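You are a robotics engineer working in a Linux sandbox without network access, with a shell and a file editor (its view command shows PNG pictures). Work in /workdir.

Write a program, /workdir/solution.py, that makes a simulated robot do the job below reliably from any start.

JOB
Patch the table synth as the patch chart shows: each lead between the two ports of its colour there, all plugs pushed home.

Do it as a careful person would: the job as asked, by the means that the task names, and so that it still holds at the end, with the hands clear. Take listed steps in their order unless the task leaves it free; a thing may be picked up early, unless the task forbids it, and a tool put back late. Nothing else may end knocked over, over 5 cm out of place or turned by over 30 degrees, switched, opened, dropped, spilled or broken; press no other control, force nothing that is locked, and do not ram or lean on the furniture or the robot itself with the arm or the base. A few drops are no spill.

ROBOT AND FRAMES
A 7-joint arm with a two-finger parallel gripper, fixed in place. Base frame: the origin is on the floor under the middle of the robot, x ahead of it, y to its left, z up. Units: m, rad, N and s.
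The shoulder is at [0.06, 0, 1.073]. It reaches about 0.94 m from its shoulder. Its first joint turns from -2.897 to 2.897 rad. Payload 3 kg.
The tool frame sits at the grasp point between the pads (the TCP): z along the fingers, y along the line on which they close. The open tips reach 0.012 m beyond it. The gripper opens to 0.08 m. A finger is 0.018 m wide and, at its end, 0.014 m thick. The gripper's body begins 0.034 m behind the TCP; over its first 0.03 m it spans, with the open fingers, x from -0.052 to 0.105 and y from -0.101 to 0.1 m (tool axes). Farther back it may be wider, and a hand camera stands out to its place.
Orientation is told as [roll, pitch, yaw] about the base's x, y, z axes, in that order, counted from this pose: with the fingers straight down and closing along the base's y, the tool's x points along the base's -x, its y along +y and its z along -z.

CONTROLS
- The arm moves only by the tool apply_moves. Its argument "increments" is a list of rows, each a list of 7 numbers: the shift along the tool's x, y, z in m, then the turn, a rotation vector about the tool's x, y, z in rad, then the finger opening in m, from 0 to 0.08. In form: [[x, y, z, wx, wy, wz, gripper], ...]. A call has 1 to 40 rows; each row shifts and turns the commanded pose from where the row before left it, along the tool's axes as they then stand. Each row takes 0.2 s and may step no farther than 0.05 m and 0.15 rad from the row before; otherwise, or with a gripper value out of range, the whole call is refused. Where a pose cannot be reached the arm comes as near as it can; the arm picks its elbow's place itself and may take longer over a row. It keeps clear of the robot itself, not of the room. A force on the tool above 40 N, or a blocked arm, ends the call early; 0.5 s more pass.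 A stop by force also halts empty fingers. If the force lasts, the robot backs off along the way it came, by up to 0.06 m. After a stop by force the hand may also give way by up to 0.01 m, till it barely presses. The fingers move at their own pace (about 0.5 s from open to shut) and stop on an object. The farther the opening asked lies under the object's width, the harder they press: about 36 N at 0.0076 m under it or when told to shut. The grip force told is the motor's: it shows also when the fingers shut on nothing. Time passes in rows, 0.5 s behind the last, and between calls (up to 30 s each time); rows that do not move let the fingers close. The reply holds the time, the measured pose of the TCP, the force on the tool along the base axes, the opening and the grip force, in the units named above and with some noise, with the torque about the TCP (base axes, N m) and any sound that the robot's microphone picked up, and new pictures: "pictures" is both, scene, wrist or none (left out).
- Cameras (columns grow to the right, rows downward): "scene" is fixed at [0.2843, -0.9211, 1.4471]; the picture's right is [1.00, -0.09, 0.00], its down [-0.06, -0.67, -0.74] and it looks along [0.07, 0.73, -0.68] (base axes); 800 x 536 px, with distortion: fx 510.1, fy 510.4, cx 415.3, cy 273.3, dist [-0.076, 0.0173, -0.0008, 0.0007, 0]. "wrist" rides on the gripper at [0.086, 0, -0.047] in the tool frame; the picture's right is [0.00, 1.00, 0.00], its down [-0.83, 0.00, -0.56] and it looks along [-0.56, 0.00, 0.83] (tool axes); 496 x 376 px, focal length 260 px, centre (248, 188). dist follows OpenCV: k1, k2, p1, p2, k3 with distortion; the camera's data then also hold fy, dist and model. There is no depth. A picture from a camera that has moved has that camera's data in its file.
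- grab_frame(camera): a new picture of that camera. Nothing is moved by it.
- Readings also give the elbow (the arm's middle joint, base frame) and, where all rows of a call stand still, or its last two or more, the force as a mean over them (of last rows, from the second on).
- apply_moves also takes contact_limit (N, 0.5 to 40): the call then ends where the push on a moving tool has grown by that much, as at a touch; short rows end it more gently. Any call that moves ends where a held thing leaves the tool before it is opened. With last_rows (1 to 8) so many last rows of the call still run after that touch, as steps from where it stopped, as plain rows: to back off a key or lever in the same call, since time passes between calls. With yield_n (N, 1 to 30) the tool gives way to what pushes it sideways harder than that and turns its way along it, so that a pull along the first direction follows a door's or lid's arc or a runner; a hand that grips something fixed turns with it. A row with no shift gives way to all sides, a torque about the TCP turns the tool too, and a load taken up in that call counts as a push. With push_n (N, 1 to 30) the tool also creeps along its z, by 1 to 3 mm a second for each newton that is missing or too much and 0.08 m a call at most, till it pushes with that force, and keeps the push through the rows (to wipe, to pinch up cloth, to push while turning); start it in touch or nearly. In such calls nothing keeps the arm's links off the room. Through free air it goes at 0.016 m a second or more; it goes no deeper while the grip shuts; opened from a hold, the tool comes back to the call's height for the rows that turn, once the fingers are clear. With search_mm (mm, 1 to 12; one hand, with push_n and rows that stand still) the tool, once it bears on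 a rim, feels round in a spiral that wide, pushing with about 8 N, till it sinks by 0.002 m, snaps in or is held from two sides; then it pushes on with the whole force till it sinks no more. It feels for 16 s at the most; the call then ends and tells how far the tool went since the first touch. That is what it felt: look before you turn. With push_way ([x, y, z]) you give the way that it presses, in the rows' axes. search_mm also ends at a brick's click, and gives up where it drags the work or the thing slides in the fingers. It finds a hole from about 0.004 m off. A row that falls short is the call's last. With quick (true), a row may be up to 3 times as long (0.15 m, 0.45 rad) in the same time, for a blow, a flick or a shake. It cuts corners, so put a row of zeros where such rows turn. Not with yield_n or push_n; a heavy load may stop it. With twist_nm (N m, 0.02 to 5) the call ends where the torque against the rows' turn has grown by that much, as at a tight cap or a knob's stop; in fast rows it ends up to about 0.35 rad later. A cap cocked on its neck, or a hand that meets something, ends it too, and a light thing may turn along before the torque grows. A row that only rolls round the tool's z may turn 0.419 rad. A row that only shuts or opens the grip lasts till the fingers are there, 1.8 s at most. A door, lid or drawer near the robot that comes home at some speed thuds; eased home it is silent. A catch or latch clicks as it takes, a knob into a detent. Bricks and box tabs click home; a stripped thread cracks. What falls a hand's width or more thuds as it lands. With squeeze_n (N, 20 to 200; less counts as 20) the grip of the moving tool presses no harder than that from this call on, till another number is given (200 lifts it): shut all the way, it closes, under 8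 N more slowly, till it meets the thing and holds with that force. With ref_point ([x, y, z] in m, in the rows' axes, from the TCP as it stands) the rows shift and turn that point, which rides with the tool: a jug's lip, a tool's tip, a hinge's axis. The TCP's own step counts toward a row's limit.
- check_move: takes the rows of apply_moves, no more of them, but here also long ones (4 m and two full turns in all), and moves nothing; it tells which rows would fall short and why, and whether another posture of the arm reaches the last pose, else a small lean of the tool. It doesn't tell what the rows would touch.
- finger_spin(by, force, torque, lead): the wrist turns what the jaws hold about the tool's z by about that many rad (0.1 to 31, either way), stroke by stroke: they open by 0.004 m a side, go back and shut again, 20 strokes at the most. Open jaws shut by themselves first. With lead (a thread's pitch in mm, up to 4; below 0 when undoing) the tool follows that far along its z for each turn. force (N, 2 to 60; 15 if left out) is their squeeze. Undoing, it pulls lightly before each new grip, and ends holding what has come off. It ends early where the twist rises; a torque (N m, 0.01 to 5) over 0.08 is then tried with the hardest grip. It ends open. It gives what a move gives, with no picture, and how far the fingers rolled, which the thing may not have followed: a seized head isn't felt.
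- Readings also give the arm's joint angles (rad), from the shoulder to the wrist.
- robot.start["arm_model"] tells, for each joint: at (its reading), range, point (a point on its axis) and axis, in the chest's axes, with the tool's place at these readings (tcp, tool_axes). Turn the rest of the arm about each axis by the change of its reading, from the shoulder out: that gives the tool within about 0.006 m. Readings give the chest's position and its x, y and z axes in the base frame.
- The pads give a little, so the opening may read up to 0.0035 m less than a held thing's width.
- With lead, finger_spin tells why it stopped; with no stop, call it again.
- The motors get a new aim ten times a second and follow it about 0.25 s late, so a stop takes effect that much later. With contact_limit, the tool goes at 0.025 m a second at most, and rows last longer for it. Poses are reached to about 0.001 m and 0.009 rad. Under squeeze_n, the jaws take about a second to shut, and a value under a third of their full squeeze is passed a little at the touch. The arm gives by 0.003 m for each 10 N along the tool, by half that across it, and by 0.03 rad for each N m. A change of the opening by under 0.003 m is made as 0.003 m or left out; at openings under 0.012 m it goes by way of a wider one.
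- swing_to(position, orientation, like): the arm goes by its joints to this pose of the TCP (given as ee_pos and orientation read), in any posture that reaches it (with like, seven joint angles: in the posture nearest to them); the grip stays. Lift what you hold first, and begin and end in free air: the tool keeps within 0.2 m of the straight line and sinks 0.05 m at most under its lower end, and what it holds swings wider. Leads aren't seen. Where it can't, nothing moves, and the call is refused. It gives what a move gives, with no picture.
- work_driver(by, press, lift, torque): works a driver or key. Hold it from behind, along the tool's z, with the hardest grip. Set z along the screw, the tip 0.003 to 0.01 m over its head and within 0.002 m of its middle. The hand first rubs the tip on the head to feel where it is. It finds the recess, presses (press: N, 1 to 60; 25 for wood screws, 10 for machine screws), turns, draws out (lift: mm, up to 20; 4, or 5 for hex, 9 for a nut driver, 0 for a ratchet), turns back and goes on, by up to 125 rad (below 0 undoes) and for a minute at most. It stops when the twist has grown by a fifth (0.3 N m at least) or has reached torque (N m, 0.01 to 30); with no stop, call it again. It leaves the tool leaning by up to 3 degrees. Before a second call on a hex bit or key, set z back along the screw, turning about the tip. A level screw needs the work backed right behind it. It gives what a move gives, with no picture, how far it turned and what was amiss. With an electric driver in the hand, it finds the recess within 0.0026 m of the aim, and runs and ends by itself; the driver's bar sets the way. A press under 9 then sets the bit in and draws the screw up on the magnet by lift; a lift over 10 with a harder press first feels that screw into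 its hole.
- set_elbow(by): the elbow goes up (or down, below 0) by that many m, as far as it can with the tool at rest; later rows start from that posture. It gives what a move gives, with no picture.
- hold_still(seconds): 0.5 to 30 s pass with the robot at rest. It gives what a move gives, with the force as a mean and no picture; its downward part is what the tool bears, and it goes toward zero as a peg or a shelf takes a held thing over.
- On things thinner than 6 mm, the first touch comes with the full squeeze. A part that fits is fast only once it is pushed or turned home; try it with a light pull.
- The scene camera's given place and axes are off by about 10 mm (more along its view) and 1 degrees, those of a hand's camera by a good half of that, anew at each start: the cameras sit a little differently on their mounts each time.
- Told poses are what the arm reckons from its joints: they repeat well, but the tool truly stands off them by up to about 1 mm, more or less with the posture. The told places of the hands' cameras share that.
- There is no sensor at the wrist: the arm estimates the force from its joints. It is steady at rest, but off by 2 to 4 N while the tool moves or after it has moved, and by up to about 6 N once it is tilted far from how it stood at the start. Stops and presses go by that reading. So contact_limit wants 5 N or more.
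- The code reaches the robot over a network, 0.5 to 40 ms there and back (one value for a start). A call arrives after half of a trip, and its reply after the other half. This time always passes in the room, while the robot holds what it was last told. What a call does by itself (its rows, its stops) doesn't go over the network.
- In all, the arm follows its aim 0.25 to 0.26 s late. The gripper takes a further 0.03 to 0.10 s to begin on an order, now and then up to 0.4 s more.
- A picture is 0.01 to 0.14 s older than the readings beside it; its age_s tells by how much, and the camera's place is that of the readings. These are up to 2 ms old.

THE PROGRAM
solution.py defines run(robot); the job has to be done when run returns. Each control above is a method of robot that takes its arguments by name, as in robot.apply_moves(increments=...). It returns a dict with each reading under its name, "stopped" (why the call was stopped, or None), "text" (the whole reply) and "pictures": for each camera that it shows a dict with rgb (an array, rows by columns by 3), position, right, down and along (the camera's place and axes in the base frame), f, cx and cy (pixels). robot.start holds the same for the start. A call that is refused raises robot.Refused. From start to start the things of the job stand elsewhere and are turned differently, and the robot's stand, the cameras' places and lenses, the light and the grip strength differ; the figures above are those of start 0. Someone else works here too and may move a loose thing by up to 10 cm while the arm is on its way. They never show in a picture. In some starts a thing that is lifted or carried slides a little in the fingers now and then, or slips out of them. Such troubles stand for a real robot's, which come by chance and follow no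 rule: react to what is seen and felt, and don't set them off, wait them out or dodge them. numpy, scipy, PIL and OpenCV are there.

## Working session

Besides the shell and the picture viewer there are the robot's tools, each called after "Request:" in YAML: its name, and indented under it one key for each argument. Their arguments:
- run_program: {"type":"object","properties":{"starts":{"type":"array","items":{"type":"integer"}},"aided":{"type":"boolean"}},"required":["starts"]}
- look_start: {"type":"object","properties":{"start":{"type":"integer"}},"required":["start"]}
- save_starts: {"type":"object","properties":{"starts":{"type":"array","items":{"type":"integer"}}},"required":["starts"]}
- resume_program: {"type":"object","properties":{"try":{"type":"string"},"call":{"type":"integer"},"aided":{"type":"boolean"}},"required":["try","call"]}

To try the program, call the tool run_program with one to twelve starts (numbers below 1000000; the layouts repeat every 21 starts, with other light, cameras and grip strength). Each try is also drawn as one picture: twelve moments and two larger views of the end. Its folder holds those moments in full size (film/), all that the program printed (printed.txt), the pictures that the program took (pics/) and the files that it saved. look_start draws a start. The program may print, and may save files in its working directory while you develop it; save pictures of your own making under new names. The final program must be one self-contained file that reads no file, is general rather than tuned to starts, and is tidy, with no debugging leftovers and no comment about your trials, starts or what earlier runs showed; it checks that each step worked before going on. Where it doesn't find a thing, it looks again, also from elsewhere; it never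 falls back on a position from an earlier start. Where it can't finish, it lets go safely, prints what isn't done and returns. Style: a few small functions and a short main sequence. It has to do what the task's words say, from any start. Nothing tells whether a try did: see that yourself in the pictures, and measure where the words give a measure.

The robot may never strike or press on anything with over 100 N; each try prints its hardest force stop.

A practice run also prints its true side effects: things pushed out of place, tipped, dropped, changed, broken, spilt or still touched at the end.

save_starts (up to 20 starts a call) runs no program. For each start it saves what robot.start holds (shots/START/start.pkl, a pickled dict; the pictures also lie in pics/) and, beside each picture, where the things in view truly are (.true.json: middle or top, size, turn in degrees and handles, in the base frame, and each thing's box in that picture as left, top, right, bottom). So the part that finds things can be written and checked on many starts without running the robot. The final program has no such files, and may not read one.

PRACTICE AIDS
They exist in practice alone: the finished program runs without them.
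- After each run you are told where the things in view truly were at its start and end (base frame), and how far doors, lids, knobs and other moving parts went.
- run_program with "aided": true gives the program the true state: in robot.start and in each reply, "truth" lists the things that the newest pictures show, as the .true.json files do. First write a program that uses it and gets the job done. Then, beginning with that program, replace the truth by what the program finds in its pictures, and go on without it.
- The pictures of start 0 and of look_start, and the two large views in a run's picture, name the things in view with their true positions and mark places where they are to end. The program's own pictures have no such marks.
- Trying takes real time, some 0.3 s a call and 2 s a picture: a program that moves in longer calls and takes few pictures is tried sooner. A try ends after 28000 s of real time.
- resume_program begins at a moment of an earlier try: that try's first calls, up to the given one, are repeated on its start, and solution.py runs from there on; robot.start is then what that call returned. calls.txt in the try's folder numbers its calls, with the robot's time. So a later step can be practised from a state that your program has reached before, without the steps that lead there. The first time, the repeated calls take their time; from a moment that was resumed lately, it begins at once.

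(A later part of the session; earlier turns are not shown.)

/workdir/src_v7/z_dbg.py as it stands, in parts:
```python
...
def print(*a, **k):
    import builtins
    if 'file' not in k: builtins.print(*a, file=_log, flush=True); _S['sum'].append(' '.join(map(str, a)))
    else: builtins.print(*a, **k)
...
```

```bash
cd /workdir && cat src/c_plug.py
```

```text
# ---------------------------------------------------------------- plugs in pictures

def strip(along, across, weight):
    s, t = np.meshgrid(np.arange(*along, 0.002), across)
    return np.c_[s.ravel(), t.ravel(), np.full(s.size, weight / s.size)]


# Where a plug's colour should and should not show: rows of (toward the pin, across, weight).
OUTLINE = np.vstack([strip((-0.015, 0.016), both(0.0015, 0.004, 0.0056), 0.65),
                     strip((-0.015, 0.016), both(0.0084, 0.0100), -0.45),
                     strip((0.0155, 0.016), both(0.001, 0.003, 0.005), 0.12),
                     strip((-0.0155, -0.015), both(0.003, 0.005), 0.08),
                     strip((0.0185, 0.023), both(0.001, 0.003, 0.005), -0.3),
                     strip((-0.023, -0.0185), both(0.0062, 0.0075), -0.15),
                     strip((-0.030, -0.019), both(0.0007), 0.15)])
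CORD = np.vstack([strip((-0.011, 0.012), both(0.0007), 1), strip((-0.011, 0.012), both(0.004, 0.006), -1)])
BESIDE_CORD = strip((-0.03, 0.031), both(0.004, 0.006, 0.008, 0.01, 0.012), 1)


def outline_score(sights, plugs, outline=OUTLINE):
    """How well plugs, rows of (barrel's x, y, z, pin's azimuth, rise), fit pairs of a view and its likeness."""
    middles, ways = plugs[:, :3], heading(plugs[:, 3], plugs[:, 4])
    along, across, weights = outline.T
    bulge = np.sqrt(np.maximum(BARREL_RADIUS ** 2 - across ** 2, 0)) * np.clip(along / 0.015, -1, 1)
    scores = []
    for view, like in sights:
        rays = middles - view.camera.origin
        sides = np.cross(ways, rays)
        slant = np.minimum(abs((ways * rays).sum(1)) / length(sides), 2)
        points = (middles[:, None] + (along + slant[:, None] * bulge)[..., None] * ways[:, None]
                  + across[:, None] * (sides / length(sides)[:, None])[:, None])
        scores.append(view.sample(like, points) @ weights)
    return np.mean(scores, 0)


def fit_plug(sights, guess, table):
    """The score and the plug that fit best near the guess; lying flat on the table wins in doubt."""
    def flat(x):
        return np.c_[x[:, :2], np.full(len(x), table + BARREL_RADIUS), x[:, 2], np.zeros(len(x))]

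    fits = []
    for start in (guess, guess * [1, 1, 1, 1, -1] + [0, 0, 0, np.pi, 0]):
        score, plug = climb(lambda x: outline_score(sights, x), start, [0.002, 0.002, 0.002, 0.1, 0.1])
        fits.append((score - 0.08, plug))
        score, plug = climb(lambda x: outline_score(sights, flat(x)), plug[[0, 1, 3]], [0.002, 0.002, 0.1], 10, 40)
        fits.append((score, flat(plug[None])[0]))
    return max(fits, key=lambda fit: fit[0])


def find_plugs(sights, table):
    """The plugs that two views show, as (score, plug), the best first."""
    (view, like), (other_view, other_like) = sights
    eye = view.camera.origin
    points = lattice(level([*eye[:2], table + BARREL_RADIUS]), (0.45, 0.45), 0.002)
    top = view.sample(like, points)
    fits = []
    for spot in points[peaks(smooth(top, 2.2) - 0.6 * smooth(top, 9), 0.2, 5)][:14]:
        ray = spot + np.arange(-0.04, 0.09, 0.002)[:, None] * (eye - spot) / (eye - spot)[2]
        match = other_view.sample(smooth(other_like, 2.5) - 0.6 * smooth(other_like, 10), ray[None])[0]
        best = 0.2
        for middle, rises in ((spot, [0]), (ray[match.argmax()], [-1, -0.5, 0, 0.5, 1])):
            rise, azimuth, along, across = np.array(list(product(rises, np.arange(16) * np.pi / 8, both(0.003, 0.01), (-0.004, 0, 0.004)))).T
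            tries = np.c_[middle + heading(azimuth, rise) * along[:, None] + heading(azimuth + np.pi / 2) * across[:, None], azimuth, rise]
            scores = outline_score(sights, tries)
            if scores.max() > best:
                best = scores.max()
                fits.append(fit_plug(sights, tries[scores.argmax()], table))
    found = []
    for score, plug in sorted(fits, key=lambda fit: -fit[0]):
        gaps = [Frame(other[:3], turn(other[3] * UP) @ turn([0, -other[4], 0])).into(plug[:3]) for _, other in found]
        if score > 0.4 and all(abs(gap[0]) > 0.05 or length(gap[1:]) > 0.01 for gap in gaps):
            found.append((score, plug))
    return found


def find_cord(sights, middle, table):
    """Short stretches of a cord that three views show round a place, as rows like a plug's."""
    floor = lattice(level([*middle[:2], table]), (0.18, 0.18), 0.003).reshape(-1, 3)
    points = floor + np.arange(0.002, 0.14, 0.003)[:, None, None] * UP
    shown = np.min([view.sample(smooth(like, 1) - smooth(like, 6), points) for view, like in sights], 0)
    points = left = points[shown > 0.15][np.argsort(-shown[shown > 0.15])]
    fits = []
    while len(left) and len(fits) < 80:
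        near, left = points[length(points - left[0]) < 0.012], left[length(left - left[0]) > 0.012]
        way = np.linalg.svd(near - near.mean(0), full_matrices=False)[2][0]
        guess = [*near.mean(0), bearing(way), np.arctan2(way[2], length(way[:2]))]
        fits.append(climb(lambda x: outline_score(sights, x, CORD), guess, [0.0015] * 3 + [0.25] * 2, 8, 30))
    return [piece for score, piece in fits if min(outline_score([sight], piece[None], CORD) for sight in sights) > 0.4]


def find_pin(shots, x, z):
    """Where the held pin shows near this z on the plane at this x of the tool frame: its clearness and its end's y and z.

    The pin has two long edges and an end, and it stays the same while the ground behind it changes.
    """
    step = 0.00025
    ys, zs = np.arange(-27, 28) * step, np.arange(0.012, 0.11, step)
    plane = np.stack([np.full((len(zs), len(ys)), x), *np.meshgrid(ys, zs)], -1)
    images = np.log([view.sample(view.rgb, hand.out(plane)).astype(np.float32) + 10 for view, hand in shots])
    across = ramp(length(images[:, :, 8:] - images[:, :, :-8]), 0.03, 0.3)
    along = ramp(length(np.roll(images, 6, 1) - np.roll(images, -6, 1)), 0.03, 0.3).mean(0)
    same = ramp(np.ptp(images, axis=0).mean(-1), 0.3, 0.08)
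    along, same = (cv2.blur(image, (15, 1))[:, 16:-17] for image in (along, same))
    totals = np.cumsum(np.median(np.minimum(across[:, :, 25:], across[:, :, :-25]), 0) + 0.5 * same - 0.65, 0)
    score = (totals - np.minimum.accumulate(totals)) / 96 + 0.14 * along - ((zs[:, None] - z) / 0.035) ** 2
    row, column = np.unravel_index(score.argmax(), score.shape)
    return score.max(), ys[column] + 16.5 * step, zs[row]
```

```bash
cd /workdir && cat src/b_see.py; cat src/z_dbg.py; cat build.sh
```

```text
# ---------------------------------------------------------------- pictures

class View:
    """A hand camera's picture; mount is the camera's shift and turn from where it is said to sit."""

    def __init__(self, picture, mount):
        self.picture, self.rgb = picture, np.asarray(picture["rgb"])
        axes = np.array([picture["right"], picture["down"], picture["along"]], float).T
        self.camera = Frame(picture["position"] + axes @ mount[:3], axes @ turn(mount[3:]))

    def pixel(self, points):
        seen = self.camera.into(points)
        flat = seen[..., :2] / np.maximum(seen[..., 2:], 1e-3)
        return flat * self.picture["f"] + [self.picture["cx"] - 0.5, self.picture["cy"] - 0.5]

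    def sample(self, image, points, outside=0):
        pixels = self.pixel(points).astype(np.float32)
        return cv2.remap(image, pixels[..., 0], pixels[..., 1], cv2.INTER_LINEAR, borderValue=(outside,) * 3)


def smooth(image, sigma):
    return cv2.GaussianBlur(image, (0, 0), sigma)


def peaks(score, least, apart):
    top = (score >= cv2.dilate(score, np.ones((apart, apart), np.uint8))) & (score > least)
    return tuple(np.argwhere(top)[np.argsort(-score[top])].T)


def log_grey(rgb):
    return np.log(rgb.astype(np.float32).mean(-1) + 8)


def tint(rgb, white):
    """Hue in degrees, saturation and brightness, on log scales counted from white."""
    c = np.log(np.asarray(rgb, np.float32) + 10) - np.log(np.float32(white) + 10)
    u, v = c[..., 0] - c[..., 1], c[..., 2] - c[..., 1]
    return np.degrees(np.arctan2(v, u)), np.hypot(u, v), c.max(-1)


def hue_gap(hue, colour):
    return abs((hue - HUES[colour][0] + 180) % 360 - 180)


def likeness(rgb, white, colour):
    """How well each pixel fits a lead's colour, from 0 to 1."""
    hue, saturation, brightness = tint(smooth(rgb, 0.6), white)
    if colour == "white":
        return ramp(saturation, 0.42, 0.16) * ramp(brightness, -0.75, -0.35)
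    like = ramp(hue_gap(hue, colour) / HUES[colour][1], 1.4, 0.8) * ramp(brightness, -1.7, -1.2)
    if colour == "orange":                                    # wood has the same hue, but glows less
        wood = np.float32((hue_gap(hue, colour) < 18) & (saturation > 0.35) & (brightness > -0.8))
        glow = saturation + brightness
        usual = cv2.blur(glow * wood, (91, 91)) / (cv2.blur(wood, (91, 91)) + 0.01)
        return like * ramp(glow - np.clip(usual, 0.2, 0.6), 0.08, 0.36) * ramp(saturation, 0.4, 0.6)
    if colour == "yellow":                                    # pale yellow is a highlight only beside full yellow
        full, pale = like * ramp(saturation, 0.6, 0.95), like ** 2 * ramp(saturation, 0.15, 0.3) * ramp(brightness, -0.3, -0.1)
        return np.maximum(full, pale * cv2.dilate(full, np.ones((9, 9), np.uint8)))
    return like * ramp(saturation, 0.3, 0.65)


# ---------------------------------------------------------------- the panel and the chart in pictures

def darkness(top, step):
    """How much darker than its surroundings each place of a picture from above is, from 0 to 1."""
    grey = smooth(log_grey(top), 0.5)
    paper = cv2.morphologyEx(grey, cv2.MORPH_CLOSE, np.ones((2 * int(0.0125 / step) + 1,) * 2, np.uint8))
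    return ramp(paper - grey, 0, 0.3)


def ring_score(top, step):
    """How much each place of a picture from above looks like the middle of a port's dark ring."""
    dark, n = darkness(top, step), int(0.014 / step) + 1
    i, j = np.mgrid[-n:n + 1, -n:n + 1] * step
    sectors = []
    for angle in np.arange(8) * np.pi / 4:
        wedge = np.maximum(np.cos(np.arctan2(j, i) - angle) - 0.8, 0)
        inner, outer = wedge * (abs(np.hypot(i, j) - 0.0065) < 0.002), wedge * (abs(np.hypot(i, j) - 0.0118) < 0.0017)
        sectors.append(cv2.filter2D(dark, -1, np.float32(inner / inner.sum() - outer / outer.sum())))
    return np.sort(sectors, 0)[1:5].mean(0)


def has_header(view, panel):
    """Whether the black band with paper on both sides runs behind the ports."""
    before, band, behind = (view.sample(view.rgb, lattice(Frame(panel.out([x, 0, 0]), panel.axes), (0.004, 0.13), 0.002))
                            for x in (0.062, 0.086, 0.1))
    paper = np.percentile(before.min(-1), 70)
    return np.percentile(band.max(-1), 25) < 0.8 * paper and np.percentile(behind.min(-1), 80) > 0.75 * paper


def find_port_grid(view, height):
    """The frame, scaled to fit, in which most of the ports show at about this height; else None."""
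    eye, axis = view.camera.origin, view.camera.axes[:, 2]
    points = lattice(level(eye + axis * (height - eye[2]) / axis[2]), (0.45, 0.45), 0.0015)
    top = view.sample(view.rgb, points)
    pale = cv2.blur(cv2.cvtColor(top, cv2.COLOR_RGB2HSV)[..., 1], (15, 15)) <= 100
    rings = points[peaks(ring_score(top, 0.0015) * pale, 0.15, 15)][:60]
    most, best = 0.75 * len(PORTS), None
    for a, b, row in product(rings, rings, (-1, 0, 1)):
        scale = length(a - b) / (5 * PORT_PITCH)
        if abs(scale - 1) < 0.125:
            axes = turn((bearing(a - b) - np.pi / 2) * UP) * scale
            grid = Frame((a + b) / 2 + axes[:, 0] * row * PORT_PITCH, axes)
            miss = length(grid.out(GRID * PORT_PITCH)[:, None] - rings).min(1)
            votes = np.maximum(1 - (miss / 0.007) ** 2, 0).sum()
            if votes > most and has_header(view, grid):
                most, best = votes, grid
    return best


def ring_pixels(view, panel, reach):
    """The pixels of the middles of those rings that show within reach of their places, by port number."""
    rays, radii = heading(np.arange(32) * np.pi / 16), np.arange(0.0058, 0.0126, 0.0002)
    grey, found = log_grey(view.rgb), {}
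    for number, place in enumerate(panel.out(GRID * PORT_PITCH)):
        points = lattice(level(place), (reach + 0.02,) * 2, 0.001)
        score = ring_score(view.sample(view.rgb, points), 0.001)[20:-20, 20:-20]
        middle = points[20:-20, 20:-20].reshape(-1, 3)[score.argmax()]
        profile = view.sample(grey, middle + rays[:, None] * radii[:, None], np.nan)
        rise = np.maximum(np.nan_to_num(profile[:, 4:] - profile[:, :-4]), 0) ** 2
        rise *= (rise > 0.3 * rise.max(1, keepdims=True)) * (np.ptp(profile, axis=1, keepdims=True) < 0.7)
        clear = rise.max(1) > 0.001
        if score.max() < 0.15 or clear.sum() < 20:
            continue
        rim = rise[clear] @ radii[2:-2] / rise[clear].sum(1)
        terms, weights = np.c_[rays[clear, :2], np.ones(len(rim))], np.ones(len(rim))
        for _ in range(8):
            circle = np.linalg.lstsq(terms * weights[:, None], rim * weights, rcond=None)[0]
            weights = 1 / (1 + ((terms @ circle - rim) / 0.0005) ** 2)
        if weights.sum() > 16 and abs(circle[2] - 0.009) < 0.0015:
            found[number] = view.pixel(middle + [*circle[:2], 0])
    return found


def fit_panel(shots, panel, mount, slack):
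    """The panel's frame and the camera's mount that explain the rings in the shots.

    slack tells how far the panel's x, y, z and yaw and the mount's six numbers may be off.
    """
    start = np.r_[panel.origin, panel.yaw, mount]

    def misses(change):
        x = start + change * slack
        ports = level(x[:3], x[3]).out(GRID * PORT_PITCH)
        rows = [View(picture, x[4:]).pixel(ports[list(rings)]) - list(rings.values()) for picture, rings in shots if rings]
        return np.concatenate([*rows, change], axis=None)

    change = np.zeros(10)
    for pixels in (5, 0.5):
        change = least_squares(misses, change, loss="soft_l1", f_scale=pixels).x
    x = start + change * slack
    return level(x[:3], x[3]), x[4:]


def panel_print(view, panel, margin=0.0):
    top = view.sample(view.rgb, lattice(panel, (0.1 + margin, 0.146 + margin), 0.002))
    dark = darkness(top, 0.002)
    return smooth(dark, 1) - smooth(dark, 4)


def find_print(view, panel, face):
    """What share of the panel's printed face shows where that fits best near this frame, and the frame there."""
    fits = []
    for yaw in panel.yaw + np.arange(-50, 51) * 0.01:
        frame = level(panel.origin, yaw)
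        match = cv2.matchTemplate(panel_print(view, frame, 0.12), face, cv2.TM_CCORR) / (face ** 2).sum()
        fits.append((match.max(), level(lattice(frame, (0.12, 0.12), 0.002).reshape(-1, 3)[match.argmax()], yaw)))
    return max(fits, key=lambda fit: fit[0])


def paper_white(view, panel):
    rgb = view.sample(view.rgb, lattice(panel, (0.06, 0.14), 0.004)).reshape(-1, 3)
    rgb = rgb[rgb.min(1) > 0]
    return np.median(rgb[rgb.sum(1) >= np.median(rgb.sum(1))], 0)


def find_chart(view, panel):
    """How well the chart fits, and its frame: from the middle of its foot, x up its face, y to its left."""
    darkest = smooth(view.rgb.min(-1).astype(np.float32), 1)
    paper = cv2.blur(cv2.dilate(darkest, np.ones((25, 25), np.uint8)), (15, 15))
    ink = np.clip(1.1 - darkest / np.maximum(paper, 60), 0.2, 0.7)
    discs, across = GRID * CHART_PITCH + [CHART_RISE, 0, 0], np.linspace(-0.13, 0.13, 27)
    inked = [list(product(0.235 + both(0.004), across, [0])),
             (discs[:, None] + 0.004 * heading(np.arange(4) * np.pi / 2)).reshape(-1, 3)]
    blank = [list(product(0.235 + both(0.011), across, [0])),
             (discs[:, None] + 0.012 * heading(np.arange(2, 7) * np.pi / 4)).reshape(-1, 3),
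             list(product(np.linspace(0.1, 0.24, 15), both(0.14, 0.15, 0.17), [0]))]
    lean, table = turn([0, -CHART_LEAN, 0]), panel.origin[2] - SYNTH_HEIGHT
    marks = np.vstack(inked + blank) @ lean.T
    weights = np.concatenate([np.full(len(part), sign / len(part)) for sign, parts in ((1, inked), (-1, blank)) for part in parts])

    def score(x, image=ink):
        points = marks @ turn(-x[:, 2:] * UP) + np.c_[x[:, :2], np.full(len(x), table)][:, None]
        return view.sample(image, points, 0.7) @ weights + 0.2

    tries = np.array([[*panel.out([x, y, 0])[:2], panel.yaw + yaw] for x, y, yaw in
                      product(np.arange(0.12, 0.42, 0.008), np.arange(-0.24, 0.24, 0.012), np.arange(-0.6, 0.6, 0.05))])
    rough = np.concatenate([score(part, smooth(ink, 2)) for part in np.array_split(tries, 8)])
    fit, x = max((climb(score, x, [0.005, 0.008, 0.03]) for x in tries[np.argsort(-rough)[:20]]), key=lambda found: found[0])
    return fit, Frame([*x[:2], table], turn(x[2] * UP) @ lean)


def read_patch(view, chart):
    """The two ports that the chart marks in each colour, and how well the least clear mark fits, from 0 to 1."""
    radii, fits = np.array([0.002, 0.003, 0.006, 0.007, 0.008, 0.0125]), []
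    for disc in GRID * CHART_PITCH + [CHART_RISE, 0, 0]:
        circles = view.sample(view.rgb, chart.out(disc + radii[:, None, None] * heading(np.arange(16) * np.pi / 8)))
        inside, paper = np.median(circles[:2], (0, 1)), np.percentile(circles[-1], 75, axis=0)
        hue, saturation, _ = tint(inside, paper)
        outlined = 1 - np.median(circles[2:-1].mean(-1).min(0)) / (inside.mean() + 1)
        coloured = ramp(saturation, 0.2, 0.45)
        fits.append([coloured * (1 - hue_gap(hue, colour) / 90) for colour in HUES] + [(1 - coloured) * ramp(outlined, 0, 0.15)])
    fits = np.repeat(np.transpose(fits), 2, 0)
    marks, discs = linear_sum_assignment(fits, maximize=True)
    patch = {colour: sorted(PORTS[disc] for disc in pair) for colour, pair in zip([*HUES, "white"], discs.reshape(-1, 2))}
    return patch, fits[marks, discs].min()




# ======== practice logging
import pickle as _pk, time as _tm, io as _io, contextlib as _cl
np.set_printoptions(precision=4, suppress=True, linewidth=200)
_log = open('log.txt', 'w'); _S = {'n': 0, 'job': None, 'tag': '', 'calls': 0, 'sum': []}
def L(*a): print(*a, file=_log, flush=True)
def _fmt(v):
    if isinstance(v, View): return 'V'
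    if isinstance(v, Frame): return f'F({v.origin},{v.yaw:.4f})'
    if isinstance(v, (list, tuple)): return '[' + ', '.join(_fmt(x) for x in v) + ']'
    if isinstance(v, np.ndarray): return str(v) if v.size < 12 else 'arr'
    if isinstance(v, float): return f'{v:.4f}'
    return str(v)
def _wrap(owner, name, res=True):
    f = getattr(owner, name) if owner else globals()[name]
    def g(*a, **k):
        old = _S['tag']; _S['tag'] = name; t = _tm.process_time(); args = _fmt(a[1:] if owner else a)
        if owner: L(f'> {name} {args} call {_S["calls"]} t {_S["job"].arm.reading["clock"]} q {_S["job"].arm.reading["joint angles"]}')
        try: r = f(*a, **k)
        except Trouble as e: L(f'! {name}: {e}'); raise
        finally: _S['tag'] = old
        if res and r is not None: L(f'< {name} {_fmt(r)} cpu {_tm.process_time() - t:.1f}')
        return r
    setattr(owner, name, g) if owner else globals().__setitem__(name, g)
for _n in _WRAP_JOB if '_WRAP_JOB' in globals() else 'patch_plug loose_plugs best_grasp pick stand_up measure_tip enter push_home put_down find_leads read_chart lay_out tow take locate pull_out twist regrip recover check_ports find_synth track_synth come_free'.split():
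    if hasattr(Job, _n): _wrap(Job, _n)
for _n in ('find_pin', 'find_chart', 'read_patch'):
    if _n in globals(): _wrap(None, _n)
class _Robot:
    def __init__(s, r): s.r = r; s.start = r.start; s.Refused = r.Refused
    def __getattr__(s, n):
        f = getattr(s.r, n)
        def g(**k):
            o = f(**k); _S['calls'] += 1; job = _S['job']
            if n == 'grab_frame':
                _S['n'] += 1; d = dict(o['pictures'][k['camera']]); a = job.arm
                d.update(pose=a.pose, mount=a.mount, truth=o.get('truth'), white=job.white, seated=list(job.seated),
                         panel=job.panel and (job.panel.origin, job.panel.yaw), chart=job.chart and (job.chart.origin, job.chart.axes), colour=_S.get('colour'))
                nm = f'{_S["n"]:03d}_{_S["tag"]}'; _pk.dump(d, open(nm + '.pkl', 'wb')); L('  pic', nm)
                for t in o.get('truth') or []:
                    if 'plug' in t['name'] and length(np.array(t['centre']) - a.pose[:3]) < 0.03: L('   truth in hand', t['name'], tool(a.pose).into(t['centre']), t.get('tilt'))
            elif n == 'check_move':
                if 'would fall short' in o: L('  short', str(o['would fall short'])[:150])
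            elif 'out of reach' in o['text'] or n == 'swing_to':
                L('  reach', _S['calls'], n, o['joint angles'], o['text'][o['text'].find('out of reach'):][:150].split('\n')[0])
            elif o['stopped'] or o.get('heard') or 'push_n' in k or max(map(abs, o['force'])) > 5:
                L('  ', _S['calls'], {a: b for a, b in k.items() if a not in ('increments', 'push_way')}, o['ee_pos'], o['orientation'], 'F', o['force'], o['gripper_width'], o.get('heard', ''), str(o['stopped'])[:75])
            return o
        return g
_init = Job.__init__
def _init2(s, r): _S['job'] = s; _init(s, r)
Job.__init__ = _init2
_pp = Job.patch_plug
def _pp2(s, colour, *a): _S['colour'] = colour; return _pp(s, colour, *a)
Job.patch_plug = _pp2
_ly = Job.laying
def _ly2(s, port, spot, *a): L('  landing', port, spot); return _ly(s, port, spot, *a)
Job.laying = _ly2
def dbg_look(job):
    job.arm.look()
def print(*a, **k):
    import builtins
    if 'file' not in k: builtins.print(*a, file=_log, flush=True); _S['sum'].append(' '.join(map(str, a)))
    else: builtins.print(*a, **k)
_run = run
def run(robot):
    _run(_Robot(robot)); _S['tag'] = 'end'; _S['job'].arm.look(); open('summary.txt', 'w').write('\n'.join(_S['sum']) + '\n')
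#!/bin/bash
# build.sh [clean|extra files]
cd /workdir
cat src/a_geo.py src/b_see.py src/c_plug.py src/d_arm.py src/e_job.py > sol.py
if [ "$1" = clean ]; then cp sol.py solution.py; else cat sol.py "$@" src/z_dbg.py > solution.py; fi
python3 -c "import ast;ast.parse(open('solution.py').read())"
```

```bash
cd /workdir && sed -n 274,302p src/e_job.py; cat dev/ed.py; ls runs | tail -25; cat dev/t32.py; cat dev/brief.py; cat dev/t7.py
```

```text
            if room > 0.004:
                rated.append((abs(x - here[0]) + 0.3 * ramp(room, 0.022, 0.004) + 0.2 * ramp(stretch(poses[-1]), 0.28, 0.21), x, poses))
        while rated and self.arm.holds_plug():
            _, x, poses = min(rated)
            self.travel(raised(poses[0], 0.07))
            if self.arm.feel(poses[0], 8):
                return poses
            rated = [rating for rating in rated if abs(rating[1] - x) > 0.03]
        raise Trouble("there is no room to turn a plug")

    def stand_up(self, point, way):
        """Turns the held plug in the fingers till it points along them; gives where its tip should then be."""
        arm, side = self.arm, self.side_of(self.arm.pose)
        poses = self.meet_wall(side, point, way)
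        arm.settle(poses[0])
        arm.go(*poses[1:], step=0.004)
        if not arm.arrived(poses[-1], 0.006):
            raise Trouble("a plug was not turned upright")
        arm.go(arm.pose + np.r_[side * 0.003 * self.panel.axes[:, 1], 0, 0, 0], raised(arm.pose, 0.03), step=0.01)
        arm.grip(SHUT, squeeze_n=200)
        if not arm.holds_plug():
            raise Trouble("a plug slipped out")
        return np.array([-CREEP * np.sign(way[0]), 0, point[2] + TO_TIP])

    # ---- plugging it in

    def measure_tip(self, port, tip, yaw):
        """Finds the pin's tip in the tool frame: its z from a touch beside the port, its line of sight from pictures."""
        arm, shots = self.arm, []
def sub(path, a, b):
    s = open(path).read(); assert s.count(a) == 1, (path, a, s.count(a)); open(path, 'w').write(s.replace(a, b))
def between(path, a, b, new):
    s = open(path).read(); i = s.index(a); j = s.index(b, i) if b else len(s); open(path, 'w').write(s[:i] + new + s[j:])
g, b, c, d, e = ('src/%s.py' % n for n in ('a_geo', 'b_see', 'c_plug', 'd_arm', 'e_job'))
027_start62
028_start58
029_start58
030_start60
031_start60
032_start45
032_start46
032_start47
032_start49
032_start52
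032_start56
032_start63
032_start79
033_start47
034_start47
035_start46
035_start47
035_start51
035_start64
035_start65
035_start69
035_start71
035_start74
035_start79
035_start80
import sys,re; sys.path.insert(0,'dev')
from t7 import *
import sol
out=[]
for f in sys.argv[1:]:
    d,n=f.rsplit('/',1); n=int(n[:3])
    j,V,ps=load(*[glob.glob(f'{d}/{k:03d}*.pkl')[0] for k in (n,n+1,n+2)]); c=ps[0]['colour']
    j2,V2,_=load(*[glob.glob(f'{d}/{k:03d}*.pkl')[0] for k in range(n-4,n)])
    it=iter([V2[:2],V2[2:],V]); j.survey=lambda *a: next(it)
    j.find_leads(list(filter(j.free_ports,j.patch)))
    got={}
    def take(pose,sink): got['pose']=pose; raise Trouble
    j.take=take
    fc=sol.find_cord
    def f2(*a): got['p']=fc(*a); return got['p']
    sol.find_cord=f2
    try: j.tow(c)
    except Trouble as e: pass
    sol.find_cord=fc
    v=V[2]; im=cv2.resize(v.rgb,None,fx=2,fy=2)
    for p in got['p']:
        q=v.pixel(p[:3])*2; cv2.circle(im,(int(q[0]),int(q[1])),2,(255,0,255),-1)
    mid=j.loose[c][0][:3] if j.loose[c] else j.panel.origin
    if 'pose' in got:
        for q in v.pixel(tool(got['pose']).out(fingers(0.014)[fingers(0.014)[:,2]>0.01]))*2: cv2.circle(im,(int(q[0]),int(q[1])),2,(0,255,255),-1)
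        mid=got['pose'][:3]
    q=np.clip(v.pixel(mid)*2,200,[792,552]).astype(int); im=im[q[1]-200:q[1]+200,q[0]-200:q[0]+200].copy()
    cv2.putText(im,f[5:22]+' '+c,(5,15),0,0.5,(255,255,255)); out.append(im)
while len(out)%4: out.append(out[0]*0)
cv2.imwrite('v/a.png',np.vstack([np.hstack(out[i:i+4]) for i in range(0,len(out),4)])[...,::-1])
import sys,re
for d in sys.argv[1:]:
    print('==',d); out=''; seen=False
    for l in open(d+'/log.txt'):
        l=l.rstrip()
        if l.startswith('> patch_plug'):
            print(out); m=re.match(r'> patch_plug \[(\w+).*call (\d+) t (\S+)',l); out=f'{m[1]} c{m[2]} t{float(m[3]):.0f}:'; seen=False
        elif l.startswith('EXTRA'): out+=' X'+l[6:]
        elif l.startswith('> take'):
            v=[float(x) for x in re.findall(r'-?\d+\.\d*',l)]
            if abs(v[3])>.01 or abs(v[4]-.35)>.01: out+=f' g(r{v[3]:.1f} p{v[4]:.2f})'
        elif l.startswith('< pick') and '-0.9' in l[30:45]: out+=' flip'
        elif 'truth in hand' in l and 'MT' in out: tilt=l.split()[-1]
        elif l.startswith('> enter'): out+=f' tilt{tilt} pitch{float(re.findall(r"-?\d+\.\d*",l)[4]):.2f}'
        elif l.startswith('> measure_tip'): out+=' MT'+l[15:21].replace(' ',''); tilt='?'
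        elif l.startswith('> tow'): out+=' TOW'
        elif l.startswith('> pull_out'): out+=' OUT'
        elif ' pop ' in l: out+=' POP'
        elif l.startswith('> find_synth') and out: out+=' REFIND'
        elif l.startswith('> put_down'): out+=' PUT'
        elif l.startswith('> find_leads') and out: out+=' SEARCH'
        elif l.startswith('  pic') and 'pick' in l and ' pic' not in out: out+=' pic'+l[6:9]
        elif 'push_n' in l: out+=('P' if "'push_n': 29" in l else 'p' if 'yield' in l else 'r')+('!' if 'snap' in l else '')+(' STOP' if 'passed its limit' in l else '')
        elif l.startswith('> push_home'): out+=' '
        elif l.startswith('! ') and not l.startswith('! patch_plug'): out+=' !'+l[2:60] if l.split(': ')[-1] not in out else ''
        elif l.startswith('  short'): out+='~'
        elif l.startswith('  reach'): out+=' SWING' if 'swing_to' in l else ' REACH'
        elif 'thud' in l: out+=' THUD'
        elif 'passed its limit' in l or 'blocked' in l or 'left the' in l: out+=' STOP'
        elif "'contact_limit': 1" in l and 'stopped' in l: out+=' tug'
        elif "'contact_limit': 8" in l and 'stopped' in l: out+=' bump'
        elif l.startswith('Not') or l.startswith('All'): out+='\n'+l
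    print(out)
import sys,glob,pickle,time; sys.path.insert(0,'/workdir')
from sol import *
np.set_printoptions(precision=3,suppress=True,linewidth=200)
class R:
    start=pickle.load(open('shots/0/start.pkl','rb'))
    def check_move(s,**k): return {}
PATCH={'red':[(0,0),(1,0)],'yellow':[(1,1),(2,0)],'orange':[(1,2),(3,0)],'purple':[(0,1),(4,1)],'blue':[(2,1),(4,0)],'green':[(3,1),(5,1)],'white':[(4,2),(5,0)]}
def load(*files):
    j=Job(R()); ps=[pickle.load(open(f,'rb')) for f in files]
    p=ps[-1]; j.panel=level(*p['panel']); j.chart=Frame(*p['chart']); j.white=p['white']; j.patch=PATCH; j.seated=list(p['seated']); j.arm.pose=p['pose']; j.arm.mount=p['mount']
    return j,[View(p,p['mount']) for p in ps],ps
if __name__=='__main__':
  for d in sys.argv[1:]:
    j,V,ps=load(*sorted(glob.glob(d+'/*find_leads.pkl'))[:4]); it=iter([V[:2],V[2:]])
    j.survey=lambda *a: next(it)
    t=time.time(); j.find_leads(j.patch); print(d,round(time.time()-t,1),{c:len(v) for c,v in j.loose.items()})
    j.lanes = j.panel.into([plug[:3] for plugs in j.loose.values() for plug in plugs])
    left=list(PATCH)
    while left:
        t=time.time(); c=j.next_lead(left); t=time.time()-t; sd=j.side_of(j.loose[c][0]); r=j.landing(c,PATCH[c],sd)
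        print(' ',c,round(r[0],3),r[1],j.panel.into(r[2])[:2],round(t,1),end=';'); left.remove(c); j.loose[c]=[]
    print()
```

```bash
cd /workdir && for r in runs/035*; do echo -n "$r: "; grep -E "^> (patch_plug|pick) " $r/log.txt | python3 -c "
import sys,re
o=[]
for l in sys.stdin:
    q=eval(l[l.index(' q ')+3:])
    if 'patch_plug' in l: a=q[2]
    else: o.append(f'{a:.2f}' + (f'>{q[2]:.2f}' if abs(a-q[2])>0.01 else ''))
print(' '.join(o))"; done; python3 dev/brief.py runs/035_start69 runs/035_start74 runs/035_start51 runs/035_start47 runs/035_start79 | cut -c1-260
```

```text
runs/035_start46: -0.34 -0.39 -0.87 -1.09>-0.00 -0.21 -0.27 -0.39 -0.14 0.08 -0.02 0.10 0.08 -0.17 -0.12
runs/035_start47: -0.34 -0.30 -0.39 -0.85 -1.41>-0.00 0.38 0.24 -0.33 -0.17 0.34 0.27 -0.43 -0.26 0.36 0.25 0.43 0.52 -0.01
runs/035_start51: -0.04 0.13 -0.10 -0.21 -0.31 -0.23 -0.31 -0.18 -0.24 -0.14 -0.58 -0.22 -0.09 -0.60 0.00
runs/035_start64: -0.30 0.11 -1.93>-0.01 -0.03 -0.08 0.00 -0.04 0.13 0.19 0.22 -0.06 0.23 0.22 0.38
runs/035_start65: -0.42 -0.29 -2.04>0.00 0.00 -0.26 -0.12 -0.17 -0.02 0.05 0.06 0.04 -0.29 -0.18 -0.03
runs/035_start69: -0.06 -0.36 -0.59 -0.51 -0.94>-0.02 -0.40 -0.82 -1.11>0.01 -0.29 -0.64 -0.66 -0.75 -2.44>0.00 -0.25 -0.11 -0.73 -1.80>-0.02 0.91>-0.02 0.20
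runs/035_start71: -0.75 -0.49 -1.02>-0.01 -0.04 -0.17 -0.11 -0.18 -0.02 0.07 0.02 -0.08 -0.18 -0.76 -0.68
runs/035_start74: -0.24 -0.27 -0.44 -0.88 -0.74 -0.70 -2.29>0.00 0.12 -0.01 -0.38 -0.38 -0.67 -0.92>0.01 -0.29 -0.44 -0.36
runs/035_start79: -0.66 -0.41 -0.39 -0.74 -1.18>-0.00 -0.06 0.15 -0.26 -0.33 -0.71 -2.35>0.01 -0.15 -0.10 -0.14 -0.41 -0.37
runs/035_start80: -0.80 -0.94>0.01 -0.07 -0.65 -1.81>0.01 -0.07 -0.73 -0.55 -0.30 -0.54 -0.88 -2.37>-0.01 -0.14 -0.15 -0.82
== runs/035_start69

red c25 t60: pic015 !best_grasp: there is no room for the fingers PUT SEARCH TOW g(r0.0 p0.00) PUT PUT SEARCH
purple c94 t255: pic036 MT[4,1] tilt8 pitch-0.10 ppP!
purple c140 t374: pic043 MT[0,1] tilt1 pitch0.01 pPP!
white c183 t478: pic050 g(r0.1 p0.00) MT[4,2] tilt? pitch-0.01 pPP!
white c227 t599: SWING pic057 MT[5,0] tilt? pitch0.01 pPP!
green c270 t700: pic064 bump !take: something lies in the fingers' way PUT SEARCH TOW g(r0.0 p-0.30) PUT PUT SEARCH
blue c344 t879: pic085 MT[4,0] tilt2 pitch-0.02 pP!
blue c387 t1001: SWING pic092 MT[2,1] tilt2 pitch-0.02 pP!
orange c431 t1105: pic099 !best_grasp: there is no room for the fingers PUT SEARCH TOW g(r0.0 p0.00) PUT PUT SEARCH
green c503 t1282: pic120 g(r0.0 p0.00) bump !take: something lies in the fingers' way PUT SEARCH TOW g(r0.0 p0.00) PUT PUT SEARCH
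orange c573 t1457: pic141 MT[3,0] tilt5 pitch-0.06 prprprPP!
orange c624 t1607: pic148 MT[1,2] tilt4 pitch-0.01 ppP! STOP
yellow c667 t1710: SWING pic155 MT[2,0] tilt3 pitch-0.06 pPPr!
yellow c714 t1837: pic162 g(r0.0 p0.17) MT[1,1] tilt9 pitch-0.01 prprprPP!
green c759 t1948: pic169 g(r0.0 p0.00) MT[3,1] tilt? pitch-0.02 prpP!
green c807 t2072: pic176 g(r0.1 p0.00) MT[5,1] tilt? pitch0.01 pP!
red c846 t2170: SWING pic183 !take: something lies in the fingers' way PUT SEARCH TOW g(r0.0 p0.00) PUT PUT SEARCH
red c923 t2336: SWING pic204 MT[1,0] tilt2 pitch-0.03 p!
red c971 t2460: pic211 MT[0,0] tilt1 pitch-0.02 pP!
All plugs are home.
== runs/035_start74

white c21 t51: pic013 MT[5,0] tilt? pitch0.00 pPP!
white c66 t173: pic020 MT[4,2] tilt? pitch-0.01 pppP!
purple c107 t278: pic027 MT[4,1] tilt3 pitch-0.04 pP!
purple c148 t386: pic034 g(r0.0 p0.00) MT[0,1] tilt4 pitch0.03 pp! STOP
blue c189 t492: pic041 MT[4,0] tilt3 pitch-0.01 ppPP!
blue c236 t614: pic048 MT[2,1] tilt2 pitch-0.00 pPP!
red c277 t712: REACH SWING SWING pic055 MT[1,0] tilt2 pitch0.00 pP!
red c324 t836: pic062 g(r0.0 p0.00) MT[0,0] tilt5 pitch0.04 prprpPr!
green c368 t950: pic069 MT[5,1] tilt? pitch-0.03 ppPP!
green c414 t1075: pic076 MT[3,1] tilt? pitch-0.03 pP!
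orange c455 t1175: pic083 MT[1,2] tilt2 pitch-0.03 pPP!
orange c498 t1291: pic090 MT[3,0] tilt1 pitch0.02 pP!
yellow c539 t1394: SWING pic097 !pick: a plug is no longer where it was PUT SEARCH
yellow c566 t1450: pic108 !pick: a plug is no longer where it was PUT SEARCH
yellow c591 t1500: pic119 MT[1,1] tilt2 pitch0.00 pppP!
yellow c636 t1619: pic126 g(r0.0 p-0.17) flip MT[2,0] tilt2 pitch0.01 pPPr!
All plugs are home.
== runs/035_start51

white c21 t50: pic013 MT[4,2] tilt? pitch-0.03 pPP!
white c66 t169: pic020 MT[5,0] tilt? pitch-0.02 pP! STOP
purple c104 t263: pic027 MT[4,1] tilt3 pitch-0.02 p!
purple c146 t368: pic034 MT[0,1] tilt3 pitch-0.03 pP!
blue c184 t466: pic041 g(r-0.1 p0.35) MT[4,0] tilt2 pitch0.02 prprP!
blue c233 t588: pic048 MT[2,1] tilt3 pitch-0.02 pPP!
orange c275 t685: pic055 MT[3,0] tilt1 pitch-0.01 pP!
orange c318 t803: pic062 MT[1,2] tilt3 pitch-0.02 pP!
green c358 t903: pic069 MT[3,1] tilt? pitch-0.02 p!
green c399 t1018: pic076 MT[5,1] tilt? pitch-0.03 pP!
red c438 t1112: pic083 MT[1,0] tilt1 pitch-0.02 ppP!
red c482 t1225: pic090 MT[0,0] tilt1 pitch-0.01 pPP!
yellow c522 t1316: pic097 !pick: a plug is no longer where it was PUT SEARCH
yellow c547 t1365: pic108 MT[1,1] tilt1 pitch-0.01 pP!
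yellow c590 t1484:~ pic115 MT[2,0] tilt3 pitch-0.02 pPPr!
All plugs are home.
== runs/035_start47

purple c21 t52: pic013 MT[4,1] tilt5 pitch-0.04 pPP!
purple c66 t179: pic020 MT[0,1] tilt3 pitch-0.00 pp!
white c103 t277: pic027 MT[4,2] tilt? pitch-0.06 pP!
white c145 t389: pic034 MT[5,0] tilt? pitch-0.00  REACH REACH REACH REACH REACH
blue c189 t488: SWING pic041 MT[4,0] tilt2 pitch0.00 pP!
blue c235 t611: pic048 MT[2,1] tilt4 pitch-0.04 pPP STOPrPr!
red c278 t720: !best_grasp: there is no room for the fingers pic057 PUT SEARCH TOW g(r0.0 p0.00) PUT PUT SEARCH
green c354 t896: !best_grasp: there is no room for the fingers SEARCH !locate: no plug lies free PUT SEARCH TOW g(r0.0 p0.00) PUT PUT SEARCH
orange c438 t1089: pic107 MT[3,0] tilt2 pitch-0.04 pP!
orange c481 t1214: pic114 MT[1,2] tilt2 pitch-0.01 p!
red c521 t1315: !best_grasp: there is no room for the fingers SEARCH !locate: no plug lies free PUT SEARCH TOW g(r0.0 p0.00) PUT PUT SEARCH
green c605 t1501: pic150 g(r-0.1 p0.35) !pick: the fingers missed a plug PUT SEARCH
yellow c650 t1605: pic161 MT[1,1] tilt2 pitch-0.00 pPP! STOP
yellow c697 t1728: pic168 g(r0.0 p0.00) MT[2,0] tilt7 pitch0.04 prp!
red c738 t1829: pic175 MT[1,0] tilt1 pitch-0.06 ppP! STOP
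red c784 t1947: pic182 MT[0,0] tilt1 pitch0.00 pPP!
green c825 t2045: pic189 g(r0.1 p0.00) MT[3,1] tilt? pitch-0.03 ppP!
green c872 t2171: pic196 MT[5,1] tilt? pitch0.00 pP!
All plugs are home.
== runs/035_start79

red c21 t52: pic013 MT[1,0] tilt2 pitch-0.01 pP!
red c67 t179: pic020 g(r0.0 p0.00) MT[0,0] tilt2 pitch0.01 pP!
white c104 t274: pic027 MT[4,2] tilt? pitch-0.05 ppP ppp!
white c156 t401: pic034 MT[5,0] tilt? pitch0.02 pP!
purple c198 t500: SWING pic041 g(r0.1 p0.35) MT[4,1] tilt10 pitch-0.08 prpr STOP pp!
purple c254 t637: pic048 g(r0.0 p0.17) MT[0,1] tilt2 pitch-0.01 pP!
orange c294 t741: pic055 MT[3,0] tilt3 pitch0.02 pPP!
orange c337 t865: pic062 g(r0.0 p0.17) MT[1,2] tilt9 pitch0.03p prpPP! STOP
blue c380 t972: pic069 MT[4,0] tilt4 pitch-0.02 pPP!
blue c424 t1093: pic076 g(r-0.1 p0.35) MT[2,1] tilt6 pitch-0.03 prprPP!
yellow c469 t1198: REACH SWING SWING !best_grasp: there is no room for the fingers SEARCH !locate: no plug lies free PUT SEARCH TOW g(r0.0 p0.00) !tow: the fingers missed a cord PUT SEARCH
green c544 t1359: pic112 MT[5,1] tilt? pitch0.01 prprPP!
green c594 t1493: pic119 MT[3,1] tilt? pitch0.01p pP!
yellow c640 t1596: !best_grasp: there is no room for the fingers SEARCH !locate: no plug lies free PUT SEARCH TOW g(r0.0 p0.30) PUT PUT SEARCH
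yellow c723 t1764: pic155 MT[1,1] tilt1 pitch0.00 pP!
yellow c768 t1892: pic162 MT[2,0] tilt? pitch0.00 pPPr!
All plugs are home.
```

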